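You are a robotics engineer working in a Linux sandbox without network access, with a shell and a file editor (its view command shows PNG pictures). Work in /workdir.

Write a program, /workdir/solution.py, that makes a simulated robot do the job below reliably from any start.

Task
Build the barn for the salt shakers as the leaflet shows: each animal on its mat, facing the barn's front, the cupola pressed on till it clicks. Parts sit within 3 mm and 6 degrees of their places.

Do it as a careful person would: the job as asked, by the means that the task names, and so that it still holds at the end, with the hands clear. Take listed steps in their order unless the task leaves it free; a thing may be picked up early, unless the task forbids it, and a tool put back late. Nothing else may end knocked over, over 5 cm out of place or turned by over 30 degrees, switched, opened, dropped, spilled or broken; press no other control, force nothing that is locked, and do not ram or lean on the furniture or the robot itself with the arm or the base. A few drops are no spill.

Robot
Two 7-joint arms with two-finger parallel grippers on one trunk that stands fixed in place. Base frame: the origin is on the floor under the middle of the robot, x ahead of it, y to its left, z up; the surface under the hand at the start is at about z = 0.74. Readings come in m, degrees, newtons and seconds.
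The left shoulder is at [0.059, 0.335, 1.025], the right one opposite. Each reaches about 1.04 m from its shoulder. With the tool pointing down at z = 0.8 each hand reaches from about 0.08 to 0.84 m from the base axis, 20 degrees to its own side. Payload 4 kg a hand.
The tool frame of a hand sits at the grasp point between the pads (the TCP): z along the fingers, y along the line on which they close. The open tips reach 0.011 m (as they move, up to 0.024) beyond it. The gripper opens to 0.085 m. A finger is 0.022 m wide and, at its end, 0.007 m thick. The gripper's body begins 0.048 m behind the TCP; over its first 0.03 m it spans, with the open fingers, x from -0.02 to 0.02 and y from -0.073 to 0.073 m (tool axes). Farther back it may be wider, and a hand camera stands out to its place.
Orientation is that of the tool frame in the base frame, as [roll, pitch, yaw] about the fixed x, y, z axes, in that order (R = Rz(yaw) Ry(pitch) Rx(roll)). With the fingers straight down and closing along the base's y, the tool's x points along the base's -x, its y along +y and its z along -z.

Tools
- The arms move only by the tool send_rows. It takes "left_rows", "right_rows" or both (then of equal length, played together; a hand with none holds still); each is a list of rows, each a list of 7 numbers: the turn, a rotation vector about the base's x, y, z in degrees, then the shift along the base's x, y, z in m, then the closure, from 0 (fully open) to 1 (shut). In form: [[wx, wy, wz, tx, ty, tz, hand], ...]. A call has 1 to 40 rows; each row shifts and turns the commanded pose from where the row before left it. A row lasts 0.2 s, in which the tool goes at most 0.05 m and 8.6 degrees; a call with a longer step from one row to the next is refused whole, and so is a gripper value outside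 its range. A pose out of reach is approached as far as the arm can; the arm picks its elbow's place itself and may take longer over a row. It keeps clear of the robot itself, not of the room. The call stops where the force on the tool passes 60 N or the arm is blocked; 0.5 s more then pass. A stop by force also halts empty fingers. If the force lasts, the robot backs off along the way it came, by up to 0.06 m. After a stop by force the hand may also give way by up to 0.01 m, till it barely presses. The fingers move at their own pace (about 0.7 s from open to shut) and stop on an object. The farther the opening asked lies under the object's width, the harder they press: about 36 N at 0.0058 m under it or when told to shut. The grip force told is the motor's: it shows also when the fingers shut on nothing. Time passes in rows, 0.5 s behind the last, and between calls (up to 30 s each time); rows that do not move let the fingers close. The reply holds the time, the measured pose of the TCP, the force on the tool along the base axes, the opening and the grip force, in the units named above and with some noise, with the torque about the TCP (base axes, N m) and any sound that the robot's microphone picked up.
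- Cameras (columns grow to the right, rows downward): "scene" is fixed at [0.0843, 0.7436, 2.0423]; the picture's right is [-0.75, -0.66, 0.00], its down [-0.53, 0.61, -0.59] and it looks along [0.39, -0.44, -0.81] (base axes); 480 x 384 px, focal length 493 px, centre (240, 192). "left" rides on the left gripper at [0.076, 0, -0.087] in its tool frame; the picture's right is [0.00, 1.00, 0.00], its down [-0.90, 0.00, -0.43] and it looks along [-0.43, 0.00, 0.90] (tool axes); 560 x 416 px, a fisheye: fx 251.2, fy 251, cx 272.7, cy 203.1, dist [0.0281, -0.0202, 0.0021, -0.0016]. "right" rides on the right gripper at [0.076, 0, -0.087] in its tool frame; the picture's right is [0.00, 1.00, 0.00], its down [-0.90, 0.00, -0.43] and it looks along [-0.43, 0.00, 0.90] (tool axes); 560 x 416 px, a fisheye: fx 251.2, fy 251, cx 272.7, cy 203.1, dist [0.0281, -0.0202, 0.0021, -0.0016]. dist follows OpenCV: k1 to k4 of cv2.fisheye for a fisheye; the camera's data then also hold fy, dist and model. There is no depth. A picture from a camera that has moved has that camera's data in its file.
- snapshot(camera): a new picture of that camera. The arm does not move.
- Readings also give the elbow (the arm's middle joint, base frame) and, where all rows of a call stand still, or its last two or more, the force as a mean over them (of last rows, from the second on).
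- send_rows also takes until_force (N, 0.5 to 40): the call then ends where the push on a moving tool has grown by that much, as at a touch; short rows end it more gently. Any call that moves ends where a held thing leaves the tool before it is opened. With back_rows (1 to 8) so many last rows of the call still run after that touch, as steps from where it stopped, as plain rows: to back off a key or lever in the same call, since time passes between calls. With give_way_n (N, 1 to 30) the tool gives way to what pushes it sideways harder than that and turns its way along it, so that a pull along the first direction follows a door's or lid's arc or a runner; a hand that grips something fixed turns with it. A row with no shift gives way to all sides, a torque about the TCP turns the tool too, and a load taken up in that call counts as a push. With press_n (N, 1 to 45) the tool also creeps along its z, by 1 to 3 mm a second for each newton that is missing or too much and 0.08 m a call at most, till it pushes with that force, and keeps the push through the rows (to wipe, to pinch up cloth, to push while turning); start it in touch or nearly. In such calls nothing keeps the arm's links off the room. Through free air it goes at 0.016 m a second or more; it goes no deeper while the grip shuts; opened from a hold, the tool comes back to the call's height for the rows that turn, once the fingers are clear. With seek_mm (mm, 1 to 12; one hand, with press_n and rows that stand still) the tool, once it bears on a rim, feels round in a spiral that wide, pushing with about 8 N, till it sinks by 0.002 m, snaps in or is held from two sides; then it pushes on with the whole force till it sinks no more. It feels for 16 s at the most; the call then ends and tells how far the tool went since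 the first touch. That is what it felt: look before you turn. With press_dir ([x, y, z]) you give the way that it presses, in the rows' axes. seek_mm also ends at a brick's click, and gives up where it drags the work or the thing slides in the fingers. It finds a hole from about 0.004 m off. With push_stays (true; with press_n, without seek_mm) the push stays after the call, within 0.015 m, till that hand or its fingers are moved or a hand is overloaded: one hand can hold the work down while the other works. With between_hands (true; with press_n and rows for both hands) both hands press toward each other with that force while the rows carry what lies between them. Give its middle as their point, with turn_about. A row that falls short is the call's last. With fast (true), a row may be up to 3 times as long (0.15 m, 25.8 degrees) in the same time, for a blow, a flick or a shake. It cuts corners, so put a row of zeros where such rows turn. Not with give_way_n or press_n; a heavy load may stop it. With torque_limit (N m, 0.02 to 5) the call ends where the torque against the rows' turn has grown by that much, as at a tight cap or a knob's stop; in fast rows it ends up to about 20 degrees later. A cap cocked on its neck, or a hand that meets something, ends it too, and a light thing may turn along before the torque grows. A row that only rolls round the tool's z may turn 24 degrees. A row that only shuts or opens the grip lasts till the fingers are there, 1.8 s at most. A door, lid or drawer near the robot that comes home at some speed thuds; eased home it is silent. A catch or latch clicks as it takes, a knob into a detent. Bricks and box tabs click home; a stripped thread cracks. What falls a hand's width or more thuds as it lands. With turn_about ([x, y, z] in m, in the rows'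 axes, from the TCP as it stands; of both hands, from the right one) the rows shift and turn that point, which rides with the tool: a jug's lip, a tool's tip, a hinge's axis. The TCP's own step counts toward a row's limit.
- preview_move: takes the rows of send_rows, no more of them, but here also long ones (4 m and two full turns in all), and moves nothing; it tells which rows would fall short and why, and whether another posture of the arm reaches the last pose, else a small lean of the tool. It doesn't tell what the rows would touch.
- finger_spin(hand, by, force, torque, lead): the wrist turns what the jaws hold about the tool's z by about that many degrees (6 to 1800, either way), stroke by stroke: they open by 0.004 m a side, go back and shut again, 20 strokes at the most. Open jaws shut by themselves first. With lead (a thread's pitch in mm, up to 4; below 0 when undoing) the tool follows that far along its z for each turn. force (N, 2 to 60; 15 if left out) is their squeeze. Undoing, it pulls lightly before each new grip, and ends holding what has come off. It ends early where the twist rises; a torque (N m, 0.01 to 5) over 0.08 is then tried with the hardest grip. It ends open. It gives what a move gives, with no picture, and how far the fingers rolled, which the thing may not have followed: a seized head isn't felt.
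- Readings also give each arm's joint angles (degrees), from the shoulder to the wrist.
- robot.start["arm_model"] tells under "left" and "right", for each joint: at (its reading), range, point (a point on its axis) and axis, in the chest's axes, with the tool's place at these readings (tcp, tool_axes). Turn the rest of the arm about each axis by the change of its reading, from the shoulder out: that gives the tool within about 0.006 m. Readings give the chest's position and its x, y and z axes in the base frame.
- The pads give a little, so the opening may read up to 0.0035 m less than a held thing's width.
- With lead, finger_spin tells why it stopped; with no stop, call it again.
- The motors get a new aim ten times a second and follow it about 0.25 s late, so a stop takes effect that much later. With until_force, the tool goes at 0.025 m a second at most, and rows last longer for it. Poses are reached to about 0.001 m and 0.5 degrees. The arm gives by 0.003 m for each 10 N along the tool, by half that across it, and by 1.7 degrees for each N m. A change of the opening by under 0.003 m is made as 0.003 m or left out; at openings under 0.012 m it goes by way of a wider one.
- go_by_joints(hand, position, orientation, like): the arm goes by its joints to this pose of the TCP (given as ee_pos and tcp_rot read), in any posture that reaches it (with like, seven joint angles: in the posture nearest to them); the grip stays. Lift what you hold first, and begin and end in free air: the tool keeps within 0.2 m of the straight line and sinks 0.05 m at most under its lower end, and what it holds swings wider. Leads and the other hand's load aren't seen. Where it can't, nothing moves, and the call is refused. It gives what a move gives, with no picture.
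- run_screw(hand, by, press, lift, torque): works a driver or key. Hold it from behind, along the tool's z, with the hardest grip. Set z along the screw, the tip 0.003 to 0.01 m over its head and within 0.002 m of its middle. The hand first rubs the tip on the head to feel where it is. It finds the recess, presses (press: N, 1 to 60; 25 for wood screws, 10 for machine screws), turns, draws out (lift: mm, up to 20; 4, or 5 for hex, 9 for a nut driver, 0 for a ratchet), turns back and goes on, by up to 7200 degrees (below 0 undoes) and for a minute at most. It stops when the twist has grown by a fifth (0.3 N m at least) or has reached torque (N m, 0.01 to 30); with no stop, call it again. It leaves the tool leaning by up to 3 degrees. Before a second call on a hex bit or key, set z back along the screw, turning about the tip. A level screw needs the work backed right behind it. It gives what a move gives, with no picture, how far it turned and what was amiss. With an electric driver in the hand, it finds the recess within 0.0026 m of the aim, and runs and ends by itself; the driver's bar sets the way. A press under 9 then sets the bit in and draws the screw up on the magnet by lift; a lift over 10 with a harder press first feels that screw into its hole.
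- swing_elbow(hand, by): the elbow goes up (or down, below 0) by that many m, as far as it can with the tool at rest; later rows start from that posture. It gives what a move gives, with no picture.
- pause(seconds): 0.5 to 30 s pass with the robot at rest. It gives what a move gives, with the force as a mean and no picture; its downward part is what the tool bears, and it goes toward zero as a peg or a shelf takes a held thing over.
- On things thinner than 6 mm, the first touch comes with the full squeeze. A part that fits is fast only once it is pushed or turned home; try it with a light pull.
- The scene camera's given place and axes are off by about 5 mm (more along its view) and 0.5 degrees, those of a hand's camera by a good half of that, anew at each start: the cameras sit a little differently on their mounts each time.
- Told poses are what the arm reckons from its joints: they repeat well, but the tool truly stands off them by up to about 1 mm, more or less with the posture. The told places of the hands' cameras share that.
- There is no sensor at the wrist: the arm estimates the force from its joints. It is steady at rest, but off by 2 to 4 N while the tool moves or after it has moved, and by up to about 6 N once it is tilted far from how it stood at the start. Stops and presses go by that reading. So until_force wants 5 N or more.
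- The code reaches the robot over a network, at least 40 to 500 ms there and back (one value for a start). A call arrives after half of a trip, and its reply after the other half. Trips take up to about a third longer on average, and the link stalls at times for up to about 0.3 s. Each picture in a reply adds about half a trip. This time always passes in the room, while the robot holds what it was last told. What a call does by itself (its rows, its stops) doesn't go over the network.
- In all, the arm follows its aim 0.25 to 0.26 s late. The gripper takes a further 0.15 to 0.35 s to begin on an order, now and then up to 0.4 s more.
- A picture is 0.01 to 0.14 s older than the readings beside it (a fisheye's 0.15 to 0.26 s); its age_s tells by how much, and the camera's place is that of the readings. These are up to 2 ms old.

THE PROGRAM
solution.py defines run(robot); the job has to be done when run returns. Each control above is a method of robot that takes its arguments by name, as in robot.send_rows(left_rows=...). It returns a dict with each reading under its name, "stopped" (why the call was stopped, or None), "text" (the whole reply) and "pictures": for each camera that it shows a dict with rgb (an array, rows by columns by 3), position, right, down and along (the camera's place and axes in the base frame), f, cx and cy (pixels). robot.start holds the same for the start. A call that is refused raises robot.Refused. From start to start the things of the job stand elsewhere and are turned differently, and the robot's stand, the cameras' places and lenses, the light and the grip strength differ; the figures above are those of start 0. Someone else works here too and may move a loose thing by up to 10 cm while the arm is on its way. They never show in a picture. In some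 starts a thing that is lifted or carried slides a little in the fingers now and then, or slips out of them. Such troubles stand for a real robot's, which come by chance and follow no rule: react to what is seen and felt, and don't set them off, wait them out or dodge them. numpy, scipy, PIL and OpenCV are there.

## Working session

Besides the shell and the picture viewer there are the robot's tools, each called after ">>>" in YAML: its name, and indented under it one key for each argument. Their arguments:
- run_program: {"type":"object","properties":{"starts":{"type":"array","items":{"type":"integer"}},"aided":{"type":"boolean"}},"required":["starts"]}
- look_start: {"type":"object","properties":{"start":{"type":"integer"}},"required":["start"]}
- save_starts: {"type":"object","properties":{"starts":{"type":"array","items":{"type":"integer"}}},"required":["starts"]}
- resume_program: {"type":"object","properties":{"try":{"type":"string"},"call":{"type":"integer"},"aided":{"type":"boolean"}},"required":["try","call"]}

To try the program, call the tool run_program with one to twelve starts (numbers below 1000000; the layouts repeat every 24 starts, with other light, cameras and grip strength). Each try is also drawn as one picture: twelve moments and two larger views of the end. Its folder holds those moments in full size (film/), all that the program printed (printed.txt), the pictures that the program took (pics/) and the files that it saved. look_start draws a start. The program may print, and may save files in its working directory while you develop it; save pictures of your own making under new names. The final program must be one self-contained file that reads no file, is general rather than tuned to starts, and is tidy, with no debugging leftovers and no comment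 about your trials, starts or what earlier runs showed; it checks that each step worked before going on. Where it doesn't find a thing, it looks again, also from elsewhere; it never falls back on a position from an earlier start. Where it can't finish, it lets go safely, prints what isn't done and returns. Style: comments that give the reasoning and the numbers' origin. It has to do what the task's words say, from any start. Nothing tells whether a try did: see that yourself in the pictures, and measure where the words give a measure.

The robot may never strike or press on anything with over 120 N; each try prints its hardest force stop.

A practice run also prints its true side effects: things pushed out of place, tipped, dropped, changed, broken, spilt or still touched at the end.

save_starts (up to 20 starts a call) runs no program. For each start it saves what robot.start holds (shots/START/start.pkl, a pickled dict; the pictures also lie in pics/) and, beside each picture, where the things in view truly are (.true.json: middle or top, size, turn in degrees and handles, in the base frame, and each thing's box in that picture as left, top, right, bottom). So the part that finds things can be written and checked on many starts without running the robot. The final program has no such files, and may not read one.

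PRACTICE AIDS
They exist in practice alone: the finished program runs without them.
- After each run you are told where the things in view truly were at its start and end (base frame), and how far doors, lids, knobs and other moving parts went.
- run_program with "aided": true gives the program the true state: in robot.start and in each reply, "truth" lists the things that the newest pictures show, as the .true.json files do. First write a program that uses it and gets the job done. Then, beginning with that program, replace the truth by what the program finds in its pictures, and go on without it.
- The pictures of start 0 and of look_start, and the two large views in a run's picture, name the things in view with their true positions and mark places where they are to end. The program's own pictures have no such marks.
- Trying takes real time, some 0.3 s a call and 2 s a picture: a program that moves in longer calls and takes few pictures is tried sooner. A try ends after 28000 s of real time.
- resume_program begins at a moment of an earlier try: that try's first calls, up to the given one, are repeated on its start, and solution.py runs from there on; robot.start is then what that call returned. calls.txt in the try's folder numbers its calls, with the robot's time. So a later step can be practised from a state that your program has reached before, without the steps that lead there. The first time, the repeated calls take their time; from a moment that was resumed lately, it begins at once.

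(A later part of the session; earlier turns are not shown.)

```bash
cd /workdir && cat src/a_geometry.py src/b_shapes.py
```

```text
import collections
import functools
import itertools
import math

import cv2
import numpy as np
from scipy import fft
from scipy.spatial import ConvexHull
from scipy.spatial.transform import Rotation

# ----------------------------------------------------------------------------
# Poses and solids. All lengths are mm and all angles degrees; a pose is a 4x4.
# ----------------------------------------------------------------------------


def pose(x=0.0, y=0.0, z=0.0, yaw=0.0, pitch=0.0, roll=0.0):
    (ca, sa), (cb, sb), (cc, sc) = ((math.cos(a), math.sin(a)) for a in map(math.radians, (yaw, pitch, roll)))
    return np.array([[ca * cb, ca * sb * sc - sa * cc, ca * sb * cc + sa * sc, x],
                     [sa * cb, sa * sb * sc + ca * cc, sa * sb * cc - ca * sc, y],
                     [-sb, cb * sc, cb * cc, z], [0, 0, 0, 1]])


def frame(origin, axes):
    T = np.eye(4)
    T[:3, :3], T[:3, 3] = axes, origin
    return T


def inv(T):
    return frame(-T[:3, :3].T @ T[:3, 3], T[:3, :3].T)


def apply(T, points):
    return np.asarray(points, float) @ T[:3, :3].T + T[:3, 3]


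def shifted(T, by):
    return frame(T[:3, 3] + by, T[:3, :3])


def raised(T, by):
    return shifted(T, (0, 0, by))


def spin(rotvec):
    return cv2.Rodrigues(np.radians(np.array(rotvec, float)))[0]


def turn_between(A, B):
    """The rotation vector, in the outer axes, that turns pose A into pose B."""
    return Rotation.from_matrix(B[:3, :3] @ A[:3, :3].T).as_rotvec(degrees=True)


def apart(A, B):
    """Distance and angle between two poses."""
    return norm(B[:3, 3] - A[:3, 3]), norm(turn_between(A, B))


def heading(T):
    return math.degrees(math.atan2(T[1, 0], T[0, 0]))


def wrap(angle):
    return (angle + 180) % 360 - 180


def norm(v):
    return float(np.linalg.norm(v))


def unit(v):
    return np.asarray(v, float) / norm(v)


def angle(u, v):
    return math.degrees(math.acos(min(max(unit(u) @ unit(v), -1), 1)))


def between(A, B, step, turn):
    """Poses from after A up to B on the straight way, at most a step and a turn apart."""
    count = max(1, *np.ceil(np.divide(apart(A, B), (step, turn))))
    shift, rotvec = B[:3, 3] - A[:3, 3], turn_between(A, B)
    return [frame(A[:3, 3] + t * shift, spin(t * rotvec) @ A[:3, :3]) for t in np.arange(1, count + 1) / count]


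class Hull:
    """A convex solid with flat faces. As paint it only recolours what it encloses."""

    def __init__(self, points, colour, paint=False):
        hull = ConvexHull(points)
        planes = np.unique(hull.equations.round(5), axis=0)
        self.normals, self.offsets = planes[:, :3], -planes[:, 3]
        self.corners = hull.points[hull.vertices]
        self.triangles = hull.points[hull.simplices]
        self.colour, self.paint = np.float32(colour), paint

    def outside(self, points):
        """How far the points are outside (a lower bound); negative inside."""
        return (self.normals @ points.T - self.offsets[:, None]).max(0)

    def skin(self, step):
        """Points all over the surface, about a step apart."""
        points = []
        for a, b, c in self.triangles:
            n = int(max(norm(b - a), norm(c - a), norm(c - b)) / step) + 1
            i, j = np.tril_indices(n + 1)
            points.append(a + np.outer(i, b - a) / n + np.outer(j, c - b) / n)
        return np.concatenate(points)

    def cast(self, eye, x, y):
        """Inverse depth (0 for a miss) and normal of what the rays (x, y, 1) of a
        pinhole at the pose `eye` hit. A plane's inverse depth is linear in x and y."""
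        gaps = self.offsets - self.normals @ eye[:3, 3]
        front = gaps < 0
        if not front.any():
            return None
        k = np.float32(self.normals @ eye[:3, :3] / np.where(gaps == 0, 1e-6, gaps)[:, None])[:, :, None, None]
        planes = k[:, 0] * x + (k[:, 1] * y + k[:, 2])
        entries = planes[front]
        near = entries.min(0)
        hit = near > planes[~front].max(0, initial=0)
        return near * hit, lambda where: self.normals[front][entries[:, where].argmin(0)]


class Egg:
    """An ellipsoid, turned about its centre by roll, pitch and yaw."""

    def __init__(self, centre, radii, colour, roll=0, pitch=0, yaw=0, paint=False):
        self.centre, self.radii = np.array(centre, float), np.array(radii, float)
        self.axes = pose(yaw=yaw, pitch=pitch, roll=roll)[:3, :3]
        self.squash = (self.axes / self.radii).T        # maps it onto the unit ball
        self.corners = self.centre + np.array(list(itertools.product(*zip(-self.radii, self.radii)))) @ self.axes.T
        self.colour, self.paint = np.float32(colour), paint

    def outside(self, points):
        q = (points - self.centre) @ self.squash.T
        size = np.linalg.norm(q, axis=-1) + 1e-9
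        return size * (size - 1) / (np.linalg.norm(q / self.radii, axis=-1) + 1e-9)

    def skin(self, step):
        n = int(13 * (self.radii.max() / step) ** 2) + 12
        z = np.linspace(-1, 1, n)
        turn, r = 2.39996 * np.arange(n), np.sqrt(1 - z * z)       # the golden angle spreads them evenly
        return self.centre + (np.c_[r * np.cos(turn), r * np.sin(turn), z] * self.radii) @ self.axes.T

    def cast(self, eye, x, y):
        start = self.squash @ (eye[:3, 3] - self.centre)
        far = start @ start - 1
        if far <= 0:
            return None
        rays = [m[0] * x + (m[1] * y + m[2]) for m in self.squash @ eye[:3, :3]]
        along = -sum(s * r for s, r in zip(start, rays))
        root = along * along - far * sum(r * r for r in rays)
        near = np.float32((along + np.sqrt(np.abs(root))) / far * ((root > 0) & (along > 0)))

        def normal(where):
            n = (start + np.stack([r[where] for r in rays], -1) / near[where][:, None]) @ self.squash
            return n / np.linalg.norm(n, axis=1, keepdims=True)
        return near, normal


def box(x, y, z, colour, paint=False):
    """A box; each extent is a (low, high) pair, or a full size about zero."""
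    return Hull(list(itertools.product(*[(-e / 2, e / 2) if np.isscalar(e) else e for e in (x, y, z)])), colour, paint)


def around(middle, size):
    return middle - size / 2, middle + size / 2


def plate(outline, thickness, colour, paint=False):
    """An (x, z) outline given a thickness along y."""
    sides = (-thickness / 2, thickness / 2) if np.isscalar(thickness) else thickness
    return Hull([(x, y, z) for x, z in outline for y in sides], colour, paint)


def mirrored(outline):
    return list(outline) + [(-x, z) for x, z in outline]


def lathe(profile, colour, x=0, y=0, sides=24, paint=False):
    """A round solid about an upright axis, from (radius, z) pairs."""
    turns = np.arange(sides) * 2 * np.pi / sides
    grow = 2 / (1 + math.cos(math.pi / sides))      # so that the polygon has the circle's mean width
    return Hull([(x + grow * r * math.cos(a), y + grow * r * math.sin(a), z) for r, z in profile for a in turns],
                colour, paint)


class Shape:
    """A rigid thing made of solids."""

    def __init__(self, *solids, shaded=True):
        self.solids, self.shaded = solids, shaded
        self.matter = [s for s in solids if not s.paint]
        corners = np.concatenate([s.corners for s in self.matter])
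        self.low, self.high = corners.min(0), corners.max(0)
        self.corners = np.array(list(itertools.product(*zip(self.low, self.high))))
        self.middle, self.radius = (self.low + self.high) / 2, norm(self.high - self.low) / 2
        self.lows, self.highs = (np.array([end(s.corners, axis=0) for s in self.matter]) for end in (np.min, np.max))
        self.skins = {}

    def outside(self, points):
        return np.min([s.outside(points) for s in self.matter], axis=0)

    def nearest(self, points, limit):
        """The least distance of any of the points, if that is under the limit."""
        far = max(limit, 0)
        for axis in (2, 1, 0):
            points = points[np.abs(points[:, axis] - self.middle[axis]) < self.high[axis] - self.middle[axis] + far]
            if not len(points):
                return limit
        near = np.all((self.lows < points.max(0) + far) & (self.highs > points.min(0) - far), axis=1)
        return min((self.matter[index].outside(points).min() for index in np.flatnonzero(near)), default=limit)

    def skin(self, step):
        """Points all over the surface. The corners come first, so that thinning out keeps them."""
        if step not in self.skins:
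            points = np.concatenate([s.corners for s in self.matter] + [s.skin(step) for s in self.matter])
            points = points[np.abs(self.outside(points)) < 0.5]
            self.skins[step] = points[np.unique(np.round(points / (0.6 * step)), axis=0, return_index=True)[1]]
        return self.skins[step]


class Room:
    """Things, as (shape, pose), to keep clear of."""

    def __init__(self, things):
        self.things = [(shape, inv(T)) for shape, T in things]
        corners = np.array([apply(T, shape.corners) for shape, T in things]).reshape(-1, 8, 3)
        self.low, self.high = corners.min(1), corners.max(1)

    def gaps(self, things, limit):
        """The distance, up to a limit, of each pair that may be nearer than that; below 0 where they overlap."""
        far = max(limit, 0)
        for shape, T in things:
            corners = apply(T, shape.corners)
            for index in np.flatnonzero(np.all((self.low < corners.max(0) + far) & (self.high > corners.min(0) - far), axis=1)):
                other, back = self.things[index]
                skin = shape.skin(12 if limit >= 15 else max(2.5, round(shape.radius / 25)))
                yield other.nearest(apply(back @ T, skin), limit)

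    def gap(self, things, limit):
        return min([limit, *self.gaps(things, limit)])

    def clears(self, things, gap):
        return all(found >= gap for found in self.gaps(things, gap))


# ----------------------------------------------------------------------------
# The kit, measured with the hand cameras.
# ----------------------------------------------------------------------------

TABLE_Z = 740
TABLE_GREY = (170, 170, 170)
TABLE = Shape(box(4000, 4000, (-200, 0), TABLE_GREY)), pose(z=TABLE_Z)
GREEN, YELLOW, RED, TRIM = (80, 115, 62), (195, 160, 70), (145, 50, 45), (225, 215, 200)
WOOD, BOARD, SLATE, BLACK, GOLD = (200, 160, 108), (148, 118, 88), (79, 81, 87), (40, 40, 40), (210, 172, 80)

TAB = 10
STALL, SIDE, MAT_Y, BACK_Y, GATE_Y = 83.2, 124.7, 4.5, 46, -39.5


def slot(x, y, length, width, top, colour):
    return box(around(x, length), around(y, width), around(top, 1), colour, paint=True)


def mat(x, y, top, colour):
    return Egg((x, y, top), (22, 22, 0.5), colour, paint=True)


def pair(centre, radii, colour, roll=0, pitch=0, yaw=0, paint=False):
    """An ellipsoid and its mirror image in the plane x = 0."""
    return [Egg(np.multiply(centre, (side, 1, 1)), radii, colour, roll, side * pitch, side * yaw, paint) for side in (-1, 1)]


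def ball(centre, radius, colour):
    return Egg(centre, (radius,) * 3, colour)


def tab(x, width, thickness, colour):
    return box(around(x, width), thickness, (-TAB, 0), colour)


def bar(a, b, width, thickness, colour=TRIM):
    """A strip of trim from a to b (x, z), on both faces of a plate."""
    side = unit((a[1] - b[1], b[0] - a[0])) * width / 2
    return plate([np.add(end, sign * side) for end in (a, b) for sign in (-1, 1)], thickness + 1, colour, paint=True)


def framed(x, width, low, high, strip, thickness, crossed):
    inner = around(x, width - 2 * strip), (low + strip, high - strip)
    (x0, x1), (z0, z1) = inner
    bars = [((x0, z0), (x1, z1)), ((x0, z1), (x1, z0))] if crossed else [((x, z0), (x, z1))]
    return [box(around(x, width), thickness + 1, (low, high), TRIM, paint=True),
            box(inner[0], thickness + 1, inner[1], RED, paint=True), *(bar(a, b, strip, thickness) for a, b in bars)]


PIT = (30, 40, 26)
BASE = Shape(box(296, 132, (-20, 0), GREEN),
             *(slot(x, BACK_Y, 31, 9, 0, PIT) for x in (-STALL, STALL)),
             *(slot(x, MAT_Y, 9, 41, 0, PIT) for x in (-SIDE, -STALL / 2, STALL / 2, SIDE)),
             *(slot(x, GATE_Y, 31, 7, 0, PIT) for x in (-STALL, 0, STALL)),
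             *(mat(x, MAT_Y, 0, YELLOW) for x in (-STALL, 0, STALL)))

WALL_HIGH = 89
BACK_WALL = Shape(box(256.5, 8, (0, WALL_HIGH), RED), *(tab(x, 30, 8, RED) for x in (-STALL, STALL)),
                  *(s for x in (-STALL, 0, STALL) for s in framed(x, 36, 43.5, 77, 3.5, 8, crossed=False)))
END_WALL = Shape(box(72, 8, (0, WALL_HIGH), RED), tab(0, 40, 8, RED), box(24, 8, (WALL_HIGH, WALL_HIGH + 8), RED),
                 *framed(0, 69.5, 1, 88, 5.2, 8, crossed=True))
DIVIDER = Shape(box(72, 8, (0, 50), WOOD), tab(0, 40, 8, WOOD))
GATE = Shape(box(67.6, 6, (0, 28), RED), tab(0, 30, 6, RED), *framed(0, 65.5, 1, 27, 3.5, 6, crossed=True))
GABLE = Shape(plate(mirrored([(95, 0), (95, 19), (69, 78.7), (0, 108.5)]), 6, RED),
              *(tab(x, 30, 6, RED) for x in (-50, 50)), *framed(0, 32, 57.7, 89.2, 3.7, 6, crossed=True))
RAIL = Shape(box(170, 6, (0, 5), TRIM), box(170, 6, (16, 22), TRIM), *(tab(x, 30, 6, TRIM) for x in (-50, 50)),
             *(box(around(x, 6), 5, (0, 20), TRIM) for x in np.linspace(-81, 81, 9)))
LOFT_THICK, LOFT_MAT, LOFT_SLOT_Y, EAVE_X = 10, 40, 38, 105.5
KNOT = (70, 55, 40)
LOFT = Shape(box(277, 102, (-LOFT_THICK, 0), WOOD), box(10, 40, (0, 29), WOOD),
             *(s for side in (-1, 1) for s in (
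                 slot(side * SIDE, 0, 9, 25, 0, KNOT), slot(side * EAVE_X, 0, 9, 61, 0, KNOT),
                 slot(side * 50, LOFT_SLOT_Y, 31, 7, 0, KNOT), slot(side * 50, -LOFT_SLOT_Y, 31, 7, 0, KNOT),
                 mat(side * LOFT_MAT, 0, 0, YELLOW))))


def gambrel(thickness, y, colour):
    eave, knee, ridge = np.array([(114, 10), (78.7, 89), (0, 123.4)])
    inner = [corner - thickness * np.array(way) for corner, way in ((eave, (1.08, 0)), (knee, (0.66, 0.8)), (ridge, (0, 1.08)))]
    return [plate(np.multiply(outline, (side, 1)), y, colour) for side in (-1, 1)
            for outline in ([eave, knee, *inner[:2]], [knee, ridge, *inner[1:]])]


PLINTH = 140
ROOF = Shape(*gambrel(5, 93, SLATE), *gambrel(7.5, (-48.6, -46.5), TRIM), *gambrel(7.5, (46.5, 48.6), TRIM),
             *(box(around(x, 16), 94, (0, 13), TRIM) for x in (-EAVE_X, EAVE_X)),
             *(box(around(x, 8), 60, (-TAB, 0), WOOD) for x in (-EAVE_X, EAVE_X)),
             box(32, 32, (110, PLINTH), TRIM), lathe([(5, 130), (5, 147), (4, 149)], BOARD))
RACK_HOLE = 118.5
RACK = Shape(box(270, 290, (-16, 0), BOARD), slot(RACK_HOLE, 0, 7.7, 7.7, 0, BLACK))
RACK_PLACES = {"back wall": (0, 125), "gable": (0, 75), "left end wall": (-55, 25), "right end wall": (55, 25),
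               "left divider": (-55, -25), "right divider": (55, -25),
               "left gate": (-98, -75), "middle gate": (0, -75), "right gate": (98, -75), "rail": (0, -125)}


def legs(x, y, radius, high, colour):
    return [lathe([(radius, 0), (radius, high)], colour, i * x, j * y, sides=8) for i in (-1, 1) for j in (-1, 1)]


def eyes(x, y, z):
    return pair((x, y, z), (1.5, 1.5, 1.5), BLACK)


def holes(y, z, colour):
    return Egg((0, y, z), (4.2, 0.8, 2), np.multiply(colour, 0.55), paint=True)


# An animal's origin lies under the middle of its body, and it faces its own -y, as the barn does.
HIDE, SPOT, PINK, BROWN, DARK_BROWN = (215, 212, 205), (70, 68, 68), (196, 135, 142), (112, 84, 64), (85, 66, 52)
ORANGE, FUR = (172, 105, 55), (122, 122, 125)
COW = Shape(Egg((0, 0, 30.2), (12.9, 18, 13), HIDE), ball((0, -16.5, 46.9), 10.4, HIDE), *legs(8.6, 9.6, 3.8, 22, (140, 135, 120)),
            *pair((13.4, -14.7, 50.8), (4.9, 1.8, 2.7), HIDE), *pair((5.5, -15.7, 58.8), (1.4, 1.4, 5.4), (205, 192, 162), pitch=27),
            Egg((0, -25.7, 44.3), (6.5, 3.7, 4.6), PINK), *eyes(5.1, -24.6, 51.6), ball((0, -20.6, 34.3), 3.1, RED),
            Egg((0, 18.8, 25.7), (1.3, 1.3, 8.7), (140, 135, 120)), holes(2.7, 42.5, HIDE),
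            *(Egg(at, radii, SPOT, paint=True) for at, radii in (((2.2, 13.5, 36.9), (6.3, 3.5, 7)), ((-9.6, 8.1, 25.4), (3.5,) * 3),
                                                                 ((-7.9, -12.4, 24.4), (6,) * 3), ((9.1, -11.1, 35.3), (6,) * 3))))
PIG = Shape(Egg((0, 0, 22.8), (15, 18.4, 13.8), PINK), Egg((0, -16.1, 25.8), (10.4, 9.3, 10.8), PINK),
            *legs(8.2, 10.5, 3.8, 15, (155, 110, 105)), *pair((7.5, -15.9, 36.4), (3.6, 1.9, 5.2), PINK, roll=20, pitch=23),
            Egg((0, -25, 22.8), (6.4, 3.4, 5), (195, 150, 145)), *eyes(5.2, -23.6, 30.5),
            Egg((0, 19.5, 28.5), (1.2, 3.6, 3.9), PINK), holes(3.7, 36, PINK))
RABBIT = Shape(Egg((0, 0, 17.9), (14.8, 17.4, 15.7), FUR), lathe([(10.2, 0), (10.2, 5)], FUR, sides=16),
               Egg((0, -14.3, 35.6), (10.3, 11.6, 9.7), FUR), *pair((5, -8, 57.2), (3.5, 2.8, 16.5), FUR, roll=-15, pitch=7.4),
               *pair((13, 3.6, 12), (4.8, 10.3, 9.1), FUR), *pair((7.3, -16.9, 4), (4.6, 7.5, 3.7), FUR),
               ball((0, -25.8, 34.2), 1.8, PINK), *eyes(7.3, -21.2, 38.9), ball((0, 16.7, 12.2), 5.1, (180, 178, 170)),
               Egg((0, -10.9, 26.9), (9.8, 9.8, 2), YELLOW, roll=11), holes(3.3, 33.3, FUR))
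HEN = Shape(Egg((0, 0, 18.8), (16.2, 19.7, 16.3), ORANGE), lathe([(10, 0), (10, 5)], ORANGE, sides=16),
            Egg((0, -11.4, 37.5), (8.3, 8.3, 15.7), ORANGE, roll=-6.7), Egg((0, -12.8, 54.6), (7.9, 8.8, 7.8), ORANGE),
            Egg((0, -23, 53.3), (2, 4.1, 2), YELLOW), *eyes(6.5, -17.4, 56.2), Egg((0, -20.5, 47), (1.8, 2.3, 4.2), RED),
            *(Egg((0, y, z), (1.6, 3.1, 4.4), RED) for y, z in ((-17.4, 62.7), (-12.9, 63.8), (-8.3, 62.8))),
            *pair((16.3, 2.7, 22.1), (3, 13.3, 8.4), (100, 74, 55)), Egg((0, 16.6, 38.3), (2.8, 4.5, 13), ORANGE, roll=-17),
            *pair((6.4, 17.1, 34.5), (2.6, 4.2, 11.3), ORANGE, roll=-16, pitch=13), holes(3, 34.8, ORANGE))
OWL = Shape(lathe([(10, 0), (16.5, 9.5), (18.8, 20.3), (17.8, 34.7), (17.1, 51.8), (14.2, 58.4), (6.6, 64), (0, 64.6)], BROWN, sides=20),
            *pair((7.7, -15.6, 50), (7.6, 2.3, 7.6), TRIM), *pair((8, -17.2, 50), (4.3, 1.5, 4.3), ORANGE),
            *pair((7.6, -18.4, 49.8), (2.3, 1, 2.3), BLACK), Egg((0, -18.5, 42.8), (2, 2, 4.7), BLACK),
            *pair((11.5, -2.7, 65.1), (2.5, 2.4, 6.5), BROWN, pitch=23.4), *pair((17.7, 2.5, 27.4), (2.5, 10.8, 16.6), DARK_BROWN),
            *pair((5.3, -14.8, 2.1), (4.1, 5.2, 2.1), ORANGE), Egg((0, -14.3, 20.5), (12, 8, 12.5), TRIM, paint=True),
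            holes(0, 64.6, BROWN))
CUPOLA_HIGH = 33
CUPOLA = Shape(lathe([(12.8, 0), (12.8, 22)], (125, 45, 40)), lathe([(16, 22), (16, 24.2), (6.3, CUPOLA_HIGH)], SLATE),
               Egg((0, 0, CUPOLA_HIGH), (4.8, 4.8, 0.5), (30, 30, 30), paint=True))
# The vane's origin is under its collar; its arrow points along its own x.
ARROW_Z, BRASS = 20.6, (145, 115, 58)
VANE = Shape(lathe([(1.4, -12.4), (2.7, -9), (2.7, ARROW_Z - 3)], BRASS, sides=12), lathe([(6, 0), (6, 2.5)], BRASS, sides=16),
             *(plate([(x, ARROW_Z + side * z) for x, z in outline for side in (-1, 1)], 3, GOLD) for outline in
               ([(-26, 8), (-17, 8), (-13, 3)], [(-15, 3), (15, 3)], [(12, 8), (26.2, 0)])))


def leaflet(high):
    """The leaflet up to a height, with its sheet in the plane y = 0 and its pictures as blots."""
    blots = [(-163, 215, 35, 11), (-79, 228, 28, 12), (-82, 202, 35, 11), (0, 210, 34, 18), (81, 216, 32, 19), (163, 214, 40, 28),
             (-162, 126, 32, 19), (-81, 127, 34, 25), (0, 124, 28, 27), (81, 118, 38, 25), (163, 126, 32, 28),
             (-161, 38, 25, 29), (-81, 48, 7, 9), (-80, 12, 34, 10), (0, 10, 22, 10), (81, 38, 32, 30), (163, 43, 41, 18)]
    stand = Hull([(x, y, z) for x in (-170, 170) for y, z in ((3, 0), (3, high), (0.43 * high, 0.25 * high))], TABLE_GREY)
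    return Shape(box(424, (0, 3), (0, high), (235, 228, 215)), stand,
                 *(Egg((x, 0, z), (rx, 1, rz), (125, 105, 88), paint=True) for x, z, rx, rz in blots))


ANIMALS = {"cow": COW, "pig": PIG, "rabbit": RABBIT, "hen": HEN, "owl": OWL}
SHAPES = {"base": BASE, "back wall": BACK_WALL, "gable": GABLE, "rail": RAIL, "rack": RACK, "loft": LOFT, "roof": ROOF,
          "cupola": CUPOLA, "vane": VANE, "leaflet": leaflet(300), **ANIMALS,
          **dict.fromkeys(("left end wall", "right end wall"), END_WALL),
          **dict.fromkeys(("left divider", "right divider"), DIVIDER),
          **dict.fromkeys(("left gate", "middle gate", "right gate"), GATE)}


# ----------------------------------------------------------------------------
# The gripper, in its tool frame. It is drawn to hide what it hides, and its
# outline in its own camera's picture tells how that camera sits on its mount.
# ----------------------------------------------------------------------------

OPEN = 85.2
MOUNT = pose(76.4, 0, -87, pitch=-25.5) @ pose(yaw=90)     # the camera as the data sheet has it


def tip_rise(width):
    """How much farther than when open the fingers reach: they swing on links of 57.5 mm."""
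    return math.sqrt(57.5 ** 2 - (37 + (width - OPEN) / 2) ** 2) - 44


def tip_reach(width):
    return 11 + tip_rise(width)


@functools.lru_cache(maxsize=None)
def gripper(width):
    swing = np.array([(width - OPEN) / 2, tip_rise(width)])
    turn = math.atan2(37, 44) - math.atan2(*(swing + (37, 44)))
    root, crank = np.array([13.2, -77.5]), np.array([30.6, -83.5])
    inner, outer = swing + (50.2, -33.5), swing + (68.2, -40)
    knee = crank + spin((0, 0, math.degrees(turn)))[:2, :2] @ (31.5, -4.1)
    ring = np.array([(math.cos(a), math.sin(a)) for a in np.arange(16) * math.pi / 8])

    def link(a, b, radius):
        return np.r_[a + radius * ring, b + radius * ring]

    # Each piece: its half thickness along x and its (y, z) outline.
    pieces = [(7.1, swing + [(48, -35), (56, -35), (56, 4.6), (48, 4.6)]),
              (9.2, swing + [(50, -29.3), (68, -35.8), (68, -41.9), (46, -41.9)]),
              (12.15, link(inner, 0.6 * inner + 0.4 * root, 5.75)),
              (17.3, link(0.63 * inner + 0.37 * root, root, 5.95)),
              (12, link(outer, knee, 5.95)), (11, link(knee, crank, 6.5)),
              (8, [(0, -49.4), (8.2, -47.2), (15.95, -47.2), (15.95, -60), (0, -60)]),
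              (10.9, [(0, -51.3), (15.95, -51.3), (20.15, -53.45), (26, -60), (0, -60)]),
              (7.7, [(0, -58), (20, -58), (32, -66), (44.6, -85), (0, -90)])]
    pad = np.add(mirrored([(10.9, -26.1), (10.9, 8.05), (7.9, 11.1)]), (0, swing[1]))
    pads = [plate(pad, side * (swing[0] + np.array([42.65, 49.25])), BLACK) for side in (-1, 1)]
    rest = [Hull([(x, side * y, z) for x in (-half, half) for y, z in outline], BLACK)
            for half, outline in pieces for side in (-1, 1)]
    return Shape(*pads, *rest, shaded=False)


# What lies behind the gripper: the wrist, the gripper's housing, and the camera on its bracket.
SHELL = (205, 205, 205)
WRIST = Shape(lathe([(46, -355), (46, -140)], SHELL, sides=12), lathe([(38, -142), (38, -84)], BLACK, sides=12),
              box((-58, 0), 44, (-120, -79), BLACK), box((60, 102), 40, (-125, -78), BLACK), box((30, 62), 30, (-125, -95), BLACK))
UPPER_ARM, FOREARM, WRIST_BACK = 420, 315, 311      # shoulder to elbow to wrist to TCP, from the arm's model
LINKS = [Shape(lathe([(52, -45), (52, length + 45)], SHELL, sides=10)) for length in (UPPER_ARM, FOREARM)]
```

```bash
cd /workdir && cat src/c_vision.py src/d_search.py
```

```text
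# ----------------------------------------------------------------------------
# Vision: draw the shapes where they are thought to be, and move them until the
# drawing's edges lie on the picture's. Edges are taken relative to the colours
# around them, so that neither exposure nor colour cast changes them.
# ----------------------------------------------------------------------------

FISHEYE_REACH = 1.10    # rad off the axis at which the fisheye's round frame begins


class Picture:
    """A hand camera's picture, with the true pose of the camera and what rode on the hand."""

    def __init__(self, data, camera, riders, blur=0.8):
        self.rgb = np.float32(data["rgb"])
        self.lens = {key: data[key] for key in ("f", "fy", "cx", "cy", "dist")}
        self.camera, self.riders, self.blur = camera, riders, blur

    def pixels(self, rays):
        """Where rays (in the camera's axes) meet the picture, and whether they do."""
        lens = self.lens
        off = np.hypot(rays[..., 0], rays[..., 1]) + 1e-9
        theta = np.arctan2(off, rays[..., 2])
        bent = theta * np.polyval([*lens["dist"][::-1], 1], theta * theta) / off
        u, v = lens["f"] * bent * rays[..., 0] + lens["cx"] - 0.5, lens["fy"] * bent * rays[..., 1] + lens["cy"] - 0.5
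        height, width = self.rgb.shape[:2]
        inside = (theta < FISHEYE_REACH) & (u > 1) & (v > 1) & (u < width - 2) & (v < height - 2)
        return np.float32(u), np.float32(v), inside

    def shows(self, points):
        return self.pixels(apply(inv(self.camera), points))[2]

    def move(self, by):
        """Take the picture to have been made from a slightly different pose."""
        self.camera, self.riders = by @ self.camera, [(shape, by @ T) for shape, T in self.riders]


class View:
    """A pinhole camera with square pixels of `pitch` rad; pixel (0, 0) looks along (left, top, 1)."""

    def __init__(self, eye, pitch, left, top, width, height):
        self.eye, self.pitch, self.left, self.top = eye, pitch, left, top
        self.width, self.height = width, height
        self.x = np.float32(left + pitch * np.arange(width))[None, :]
        self.y = np.float32(top + pitch * np.arange(height))[:, None]

    def finer(self, times):
        inset = self.pitch * (1 - 1 / times) / 2
        return View(self.eye, self.pitch / times, self.left - inset, self.top - inset,
                    self.width * times, self.height * times)

    def rays(self):
        return np.dstack(np.broadcast_arrays(self.x, self.y, np.float32(1)))

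    def window(self, points):
        """Rows and columns that cover points given in the view's axes, or None."""
        depth = points[:, 2]
        if depth.max() <= 1:
            return None
        if depth.min() <= 1:
            return slice(0, self.height), slice(0, self.width)
        at = (points[:, :2] / depth[:, None] - (self.left, self.top)) / self.pitch
        (c0, r0), (c1, r1) = np.maximum(at.min(0), 0), np.minimum(at.max(0) + 1, (self.width, self.height))
        return (slice(int(r0), int(r1)), slice(int(c0), int(c1))) if int(c0) < int(c1) and int(r0) < int(r1) else None

    def take(self, picture):
        """The picture as this view would have taken it, and where it has any."""
        u, v, inside = picture.pixels(self.rays() @ np.float32(self.eye[:3, :3].T @ picture.camera[:3, :3]))
        shrink = self.pitch * picture.lens["f"]
        rgb = cv2.GaussianBlur(picture.rgb, (0, 0), 0.35 * shrink) if shrink > 1.5 else picture.rgb
        return cv2.remap(rgb, u, v, cv2.INTER_CUBIC, borderMode=cv2.BORDER_REPLICATE), inside


def aimed(origin, target):
    """A camera pose that looks at the target, with the world's up at the picture's top."""
    along = unit(target - origin)
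    right = unit(np.cross(along + (1e-4, 0, 0), (0, 0, 1)))
    right = unit(right - along * (right @ along))
    return frame(origin, np.c_[right, np.cross(along, right), along])


def draw(view, things):
    """Colour, inverse depth and index (-1 for bare table) of the (shape, pose) things."""
    size = view.height, view.width
    colour, light = np.empty((*size, 3), np.float32), np.ones(size, np.float32)
    colour[:] = TABLE_GREY
    near, owner = np.zeros(size, np.float32), np.full(size, -1, np.int16)
    for index, (shape, T) in enumerate(things):
        eye = inv(T) @ view.eye
        seen = inv(eye)
        if view.window(apply(seen, shape.corners)) is None:
            continue
        for solid in shape.solids:
            window = view.window(apply(seen, solid.corners))
            if window is None:
                continue
            x, y = view.x[:, window[1]], view.y[window[0]]
            if solid.paint:
                rows, columns = np.nonzero(owner[window] == index)
                points = np.c_[x[0, columns], y[rows, 0], np.ones(len(rows))] / near[window][rows, columns, None]
                inside = solid.outside(apply(eye, points)) < 0
                colour[window][rows[inside], columns[inside]] = solid.colour
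                continue
            hit = solid.cast(eye, x, y)
            if hit is not None:
                ahead = hit[0] > near[window]
                near[window][ahead], owner[window][ahead], colour[window][ahead] = hit[0][ahead], index, solid.colour
                # The room is lit from above: in the pictures an upright face has 0.68 of a top's brightness.
                light[window][ahead] = 0.68 + 0.32 * (hit[1](ahead) @ T[2, :3]) if shape.shaded else 1
    return colour * light[..., None], near, owner


# Brightness and two colour differences. Colour counts more, since shadows leave it alone.
OPPONENTS = np.float32([[1 / 3, 1 / 3, 1 / 3], [1.2, -1.2, 0], [0.5, 0.5, -1]])


def slopes(image):
    return [cv2.Sobel(image, cv2.CV_32F, *order, scale=1 / 8) for order in ((1, 0), (0, 1))]


def edges(rgb, blur):
    """Six gradients a pixel, scaled so that any clear edge has about the same strength."""
    level = cv2.blur(cv2.blur(rgb, (21, 21)), (21, 21)) + 25       # the 25 keeps grain out of the blacks
    g = np.dstack([(s / level) @ OPPONENTS.T for s in slopes(cv2.GaussianBlur(rgb, (0, 0), blur))])
    return g / np.sqrt(cv2.GaussianBlur((g * g).sum(2), (0, 0), 2.5) + 0.025 ** 2)[..., None]


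def grown(mask, by):
    return cv2.dilate(np.uint8(mask), cv2.getStructuringElement(cv2.MORPH_ELLIPSE, (2 * by + 1,) * 2)) > 0


def framing(picture, things, coarseness):
    """A view that holds what a picture shows of some things, or None. Coarseness 1 keeps the picture's detail."""
    points = np.concatenate([apply(T, shape.skin(12)) for shape, T in things])
    points = points[picture.shows(points)]
    if len(points) < 4:
        return None
    origin = picture.camera[:3, 3]
    towards = points - origin
    eye = aimed(origin, origin + (towards / np.linalg.norm(towards, axis=1, keepdims=True)).mean(0))
    local = apply(inv(eye), points)
    flat = np.clip(local[:, :2] / np.maximum(local[:, 2:], 1), -1.6, 1.6)
    pitch = coarseness / picture.lens["f"]
    margin = 8 * pitch + 0.02
    low, span = flat.min(0) - margin, np.ptp(flat, axis=0) + 2 * margin
    pitch = max(pitch, coarseness * math.sqrt(span.prod() / 150000))
    return View(eye, pitch, *low, *(int(s / pitch) for s in span))


class Match:
    """The drawn edges of some things in one picture, as 3D points that can be moved over it."""

    CELL = 7    # px; within a cell the drawn and the seen edges are taken to differ by one factor

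    def __init__(self, picture, things, others, coarseness):
        self.count = 0
        view = self.view = framing(picture, things, coarseness)
        if view is None:
            return
        times = int(np.clip(math.sqrt(120000 / (view.width * view.height)), 1, 3))
        colour, near, owner = draw(view.finer(times), things + others + picture.riders)
        size = view.width, view.height
        own = (owner >= 0) & (owner < len(things))
        own_near = cv2.resize(cv2.dilate(near * own, np.ones((times, times), np.uint8)), size, interpolation=cv2.INTER_NEAREST_EXACT)
        other_near = cv2.resize(near * ~own, size, interpolation=cv2.INTER_NEAREST_EXACT)
        rgb, inside = view.take(picture)
        # An edge moves with the surface in front. Where that is another thing's, it tells nothing of ours.
        spread = cv2.dilate(own_near, cv2.getStructuringElement(cv2.MORPH_ELLIPSE, (7, 7)))
        usable = (spread > 0) & ~grown((other_near > 1.04 * spread) & (spread > 0) | ~inside, 3)
        self.rgb, self.drawn = rgb, cv2.resize(colour, size, interpolation=cv2.INTER_AREA)
        self.seen = edges(rgb, 0.8)
        drawn = edges(self.drawn, math.hypot(0.8, picture.blur / (view.pitch * picture.lens["f"])))
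        strength = cv2.GaussianBlur((drawn * drawn).sum(2), (0, 0), 1)
        rows, columns = np.nonzero(usable & (strength > 0.15))
        self.count = len(rows)
        if self.count == 0:
            return
        self.edges = drawn[rows, columns]
        self.slopes = np.stack([s[rows, columns] for s in slopes(drawn)], -1)
        self.points = apply(view.eye, view.rays()[rows, columns] / spread[rows, columns, None])
        self.cells = np.unique(rows // self.CELL * 10000 + columns // self.CELL, return_inverse=True)[1]

    def compare(self, move):
        """The seen edges under the points after a move, and the points in the view's axes."""
        view = self.view
        local = apply(inv(view.eye) @ move, self.points)
        at = np.float32((local[:, :2] / local[:, 2:] - (view.left, view.top)) / view.pitch)
        at = np.pad(at, ((0, -len(at) % 64), (0, 0))).reshape(-1, 64, 2)
        seen = [cv2.remap(self.seen[..., k:k + 3], at, None, cv2.INTER_CUBIC) for k in (0, 3)]
        return np.dstack(seen).reshape(-1, 6)[:self.count], local

    def step(self, move, pivot):
        """Gauss-Newton's matrix and right side for a further shift and turn in the axes of `pivot`."""
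        seen, local = self.compare(move)
        cells = self.cells
        both, drawn2, seen2 = (np.bincount(cells, (a * b).sum(1)) for a, b in
                               ((seen, self.edges), (self.edges, self.edges), (seen, seen)))
        gain = np.clip(both / drawn2, 0, 1.5)
        misfit = (seen2 - gain * both) / np.bincount(cells)
        weight = (1 / (0.1 + np.maximum(misfit, 0)))[cells]
        gain = gain[cells]
        pivot = inv(self.view.eye) @ pivot
        axes = pivot[:3, :3].T
        motion = np.concatenate([np.broadcast_to(axes, (self.count, 3, 3)),
                                 np.cross(axes, (local - pivot[:3, 3])[:, None]) * (math.pi / 180)], 1)
        flow = (motion[..., :2] - motion[..., 2:] * (local[:, :2] / local[:, 2:])[:, None]) \
            / (local[:, 2, None, None] * self.view.pitch)
        J = (self.slopes @ flow.transpose(0, 2, 1) * (gain * np.sqrt(weight))[:, None, None]).reshape(-1, 6)
        residual = ((seen - gain[:, None] * self.edges) * np.sqrt(weight)[:, None]).ravel()
        return J.T @ J, -J.T @ residual, (flow * flow).sum(2).mean(0) ** 0.5

    def sums(self, move):
        seen = self.compare(move)[0]
        return np.array([(seen * self.edges).sum(), (self.edges ** 2).sum(), (seen ** 2).sum()])


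class Fit:
    """What a fit found: the pose, how well its edges agree (-1 to 1), how many pixels
    took part, and the standard deviations (mm and degrees) that remain."""

    def __init__(self, T, score=0.0, count=0, doubt=np.full(6, np.inf)):
        self.pose, self.score, self.count, self.doubt = T, score, count, doubt


ON_TABLE = (30, 30, 0, 0, 0, 30)
SHARED_PIXELS = 60      # neighbouring pixels err together: this many count as one measurement


def fit(parts, guess, pictures, others=(), freedom=ON_TABLE, axes=np.eye(3), levels=(3, 1.7, 1)):
    """Refine the pose of a rigid group of (shape, pose in the group) from coarse to fine. `freedom` holds
    the standard deviations of the guess: shifts along and turns about `axes`, 0 for what is known."""
    free = np.flatnonzero(freedom)
    prior = 1 / np.array(freedom, float)[free] ** 2
    T, gone = guess, np.zeros(6)
    for coarseness in levels:
        things = [(shape, T @ place) for shape, place in parts]
        matches = [m for m in (Match(p, things, list(others), coarseness) for p in pictures) if m.count > 20]
        if not matches:
            return Fit(T)
        drawn_at = inv(T)
        for _ in range(12):
            steps = [m.step(T @ drawn_at, frame(T[:3, 3], axes)) for m in matches]
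            H = sum(s[0] for s in steps)[np.ix_(free, free)] / SHARED_PIXELS + np.diag(prior)
            delta = np.zeros(6)
            delta[free] = np.linalg.solve(H, sum(s[1] for s in steps)[free] / SHARED_PIXELS - prior * gone[free])
            pixels = max(norm(s[2] * delta) for s in steps)
            delta *= min(1, 1.5 / (pixels + 1e-9))
            gone += delta
            T = frame(T[:3, 3] + axes @ delta[:3], spin(axes @ delta[3:]) @ T[:3, :3])
            if pixels < 0.03:
                break
    both, drawn2, seen2 = sum(m.sums(T @ drawn_at) for m in matches)
    doubt = np.zeros(6)
    doubt[free] = np.sqrt(np.diag(np.linalg.inv(H)))
    return Fit(T, both / math.sqrt(drawn2 * seen2 + 1e-9), sum(m.count for m in matches), doubt)


# ----------------------------------------------------------------------------
# Search: slide drawings of a thing over a picture that has been bent into a
# view straight down. Such a view changes slowly with the thing's distance from
# the point under the camera and not at all with its bearing, so one set of
# drawings serves a whole ring of tiles.
# ----------------------------------------------------------------------------

TILE = 80       # px; a drawing takes the middle half, which leaves half a tile to slide over


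def overhead(origin, drop, grain, ahead, size):
    """A view straight down with pixels of `grain` mm at `drop` below, centred `ahead` along x."""
    half = grain * (size - 1) / 2
    return View(frame(origin, np.diag([1, -1, -1])), grain / drop, (ahead - half) / drop, -half / drop, size, size)


def spectrum(edge_image, weight):
    return fft.rfft2(np.dstack([edge_image, weight]).transpose(2, 0, 1))


def unexplained(picture, view, known):
    """The picture's edges in a view, less those that the known things account for."""
    rgb, inside = view.take(picture)
    colour, _, owner = draw(view, known + picture.riders)
    seen, drawn = edges(rgb, 1.0), edges(colour, 1.2)
    both, drawn2 = (cv2.GaussianBlur((e * drawn).sum(2), (0, 0), 1.5) for e in (seen, drawn))
    seen -= np.clip(both / (drawn2 + 0.02), 0, 1.5)[..., None] * drawn
    return seen * ~grown(~inside | (owner >= len(known)), 2)[..., None]


class Pattern:
    """The looks of a group of (shape, pose) parts in one way of resting on the table."""

    def __init__(self, parts, rest):
        corners = np.concatenate([apply(rest @ place, shape.corners) for shape, place in parts])
        self.middle = (corners.min(0) + corners.max(0)) / 2
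        self.radius = norm(np.ptp(corners, axis=0)) / 2
        self.parts, self.centred = parts, shifted(rest, -self.middle)
        self.grain = max(2.2, self.radius / 20)
        self.turns = 24 if self.radius < 60 else 40
        self.drawn = {}

    def drawings(self, drop, ahead):
        """Spectra of the group's edges and outline, turned step by step, `ahead` of a camera."""
        if (drop, ahead) in self.drawn:
            return self.drawn[drop, ahead]
        view = overhead((0, 0, drop), drop, self.grain, ahead, TILE).finer(2)
        spectra = []
        for yaw in np.arange(self.turns) * 360 / self.turns:
            T = pose(ahead, yaw=yaw) @ self.centred
            colour, _, owner = draw(view, [(shape, T @ place) for shape, place in self.parts])
            e = edges(cv2.resize(colour, (TILE, TILE), interpolation=cv2.INTER_AREA), 1.1)
            spectra.append(spectrum(e / norm(e), np.float32(grown(owner[::2, ::2] >= 0, 2))).conj())
        return self.drawn.setdefault((drop, ahead), np.complex64(spectra))

    def sightings(self, picture, known, centre, reach):
        """(score, pose) of the best match in each tile of a picture within reach of a centre."""
        origin = picture.camera[:3, 3]
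        drop, span = origin[2] - self.middle[2], self.grain * TILE / 2
        if drop < 60:
            return []
        # Look out to where the table is seen at 35 degrees.
        rings = int(min(1.4 * drop, norm(centre[:2] - origin[:2]) + reach) / span + 1.5)
        size = (rings + 1) * TILE
        seen = unexplained(picture, overhead(origin, drop, self.grain, 0, size), known)
        shifts = np.arange(-TILE // 4, TILE // 4 + 1)
        found = []
        for ring in range(rings):
            bearings = math.ceil(2 * math.pi * (ring + 0.3)) if ring else 1
            for bearing in np.arange(bearings) * 360 / bearings:
                tile = pose(*origin[:2], self.middle[2], bearing) @ pose(ring * span)
                if norm(tile[:2, 3] - centre[:2]) > reach + 0.7 * span or not picture.shows(tile[:3, 3]):
                    continue
                turn = tile[:2, :2].T          # the picture's rows run against y
                start = (size - 1) / 2 + turn @ (np.array([ring * TILE / 2, 0]) - (TILE - 1) / 2)
                across, down = (cv2.warpAffine(seen[..., k:k + 3], np.c_[turn, start], (TILE, TILE),
                                               flags=cv2.INTER_LINEAR | cv2.WARP_INVERSE_MAP) for k in (0, 3))
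                e = np.dstack([a * across + b * down for a, b in np.float32(turn.T)])
                product = spectrum(e, (e * e).sum(2)) * self.drawings(1.2 ** round(math.log(drop, 1.2)), ring * span)
                both, energy = (fft.irfft2(p)[:, shifts][:, :, shifts] for p in (product[:, :6].sum(1), product[:, 6]))
                score = both / np.sqrt(np.abs(energy) + 20)
                step, row, column = np.unravel_index(score.argmax(), score.shape)
                T = tile @ pose(self.grain * shifts[column], -self.grain * shifts[row], yaw=step * 360 / self.turns)
                if norm(T[:2, 3] - centre[:2]) < reach:
                    found.append((float(score.max()), T @ self.centred))
        return found


def candidates(parts, rests, pictures, known, centre, reach):
    """Likely poses, best first: a sighting counts more where another picture agrees with it."""
    found = []
    for rest in rests:
        pattern = Pattern(parts, rest)
        found += [(score, index, T) for index, picture in enumerate(pictures)
                  for score, T in pattern.sightings(picture, known, centre, reach)]
    found = sorted(found, key=lambda f: -f[0])[:60]
    close = max(12, pattern.radius / 6)

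    def backing(index, T):
        return max((s for s, i, U in found if i != index and norm(U[:3, 3] - T[:3, 3]) < close), default=0)
    kept = []
    for _, _, T in sorted(found, key=lambda f: -f[0] - 0.5 * backing(*f[1:])):
        if not any(np.all(np.less(apart(T, U), (close, 25))) for U in kept):
            kept.append(T)
    return kept


def presence(things, pictures, others):
    """How well (-1 to 1) the things account for what the others leave unexplained where they stand."""
    sums = np.zeros(3)
    for picture in pictures:
        view = framing(picture, things, 1.5)
        if view is None:
            continue
        rgb, inside = view.take(picture)
        (without, _, hider), (colour, _, owner) = (draw(view, picture.riders + others + more) for more in ([], things))
        seen, without, drawn = edges(rgb, 0.8), edges(without, 1.1), edges(colour, 1.1)
        change = ((drawn - without) ** 2).sum(2) > 0.05
        change &= ~grown(~inside | (owner >= 0) & (owner < len(picture.riders)), 2)
        seen, drawn = (seen - 0.8 * without)[change], (drawn - without)[change]
        sums += (seen * drawn).sum(), (seen * seen).sum(), (drawn * drawn).sum()
    # The 25 is the strength of a few mm of edge: a scrap that happens to fit proves nothing.
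    return sums[0] / math.sqrt((sums[1] + 25) * (sums[2] + 25))
```

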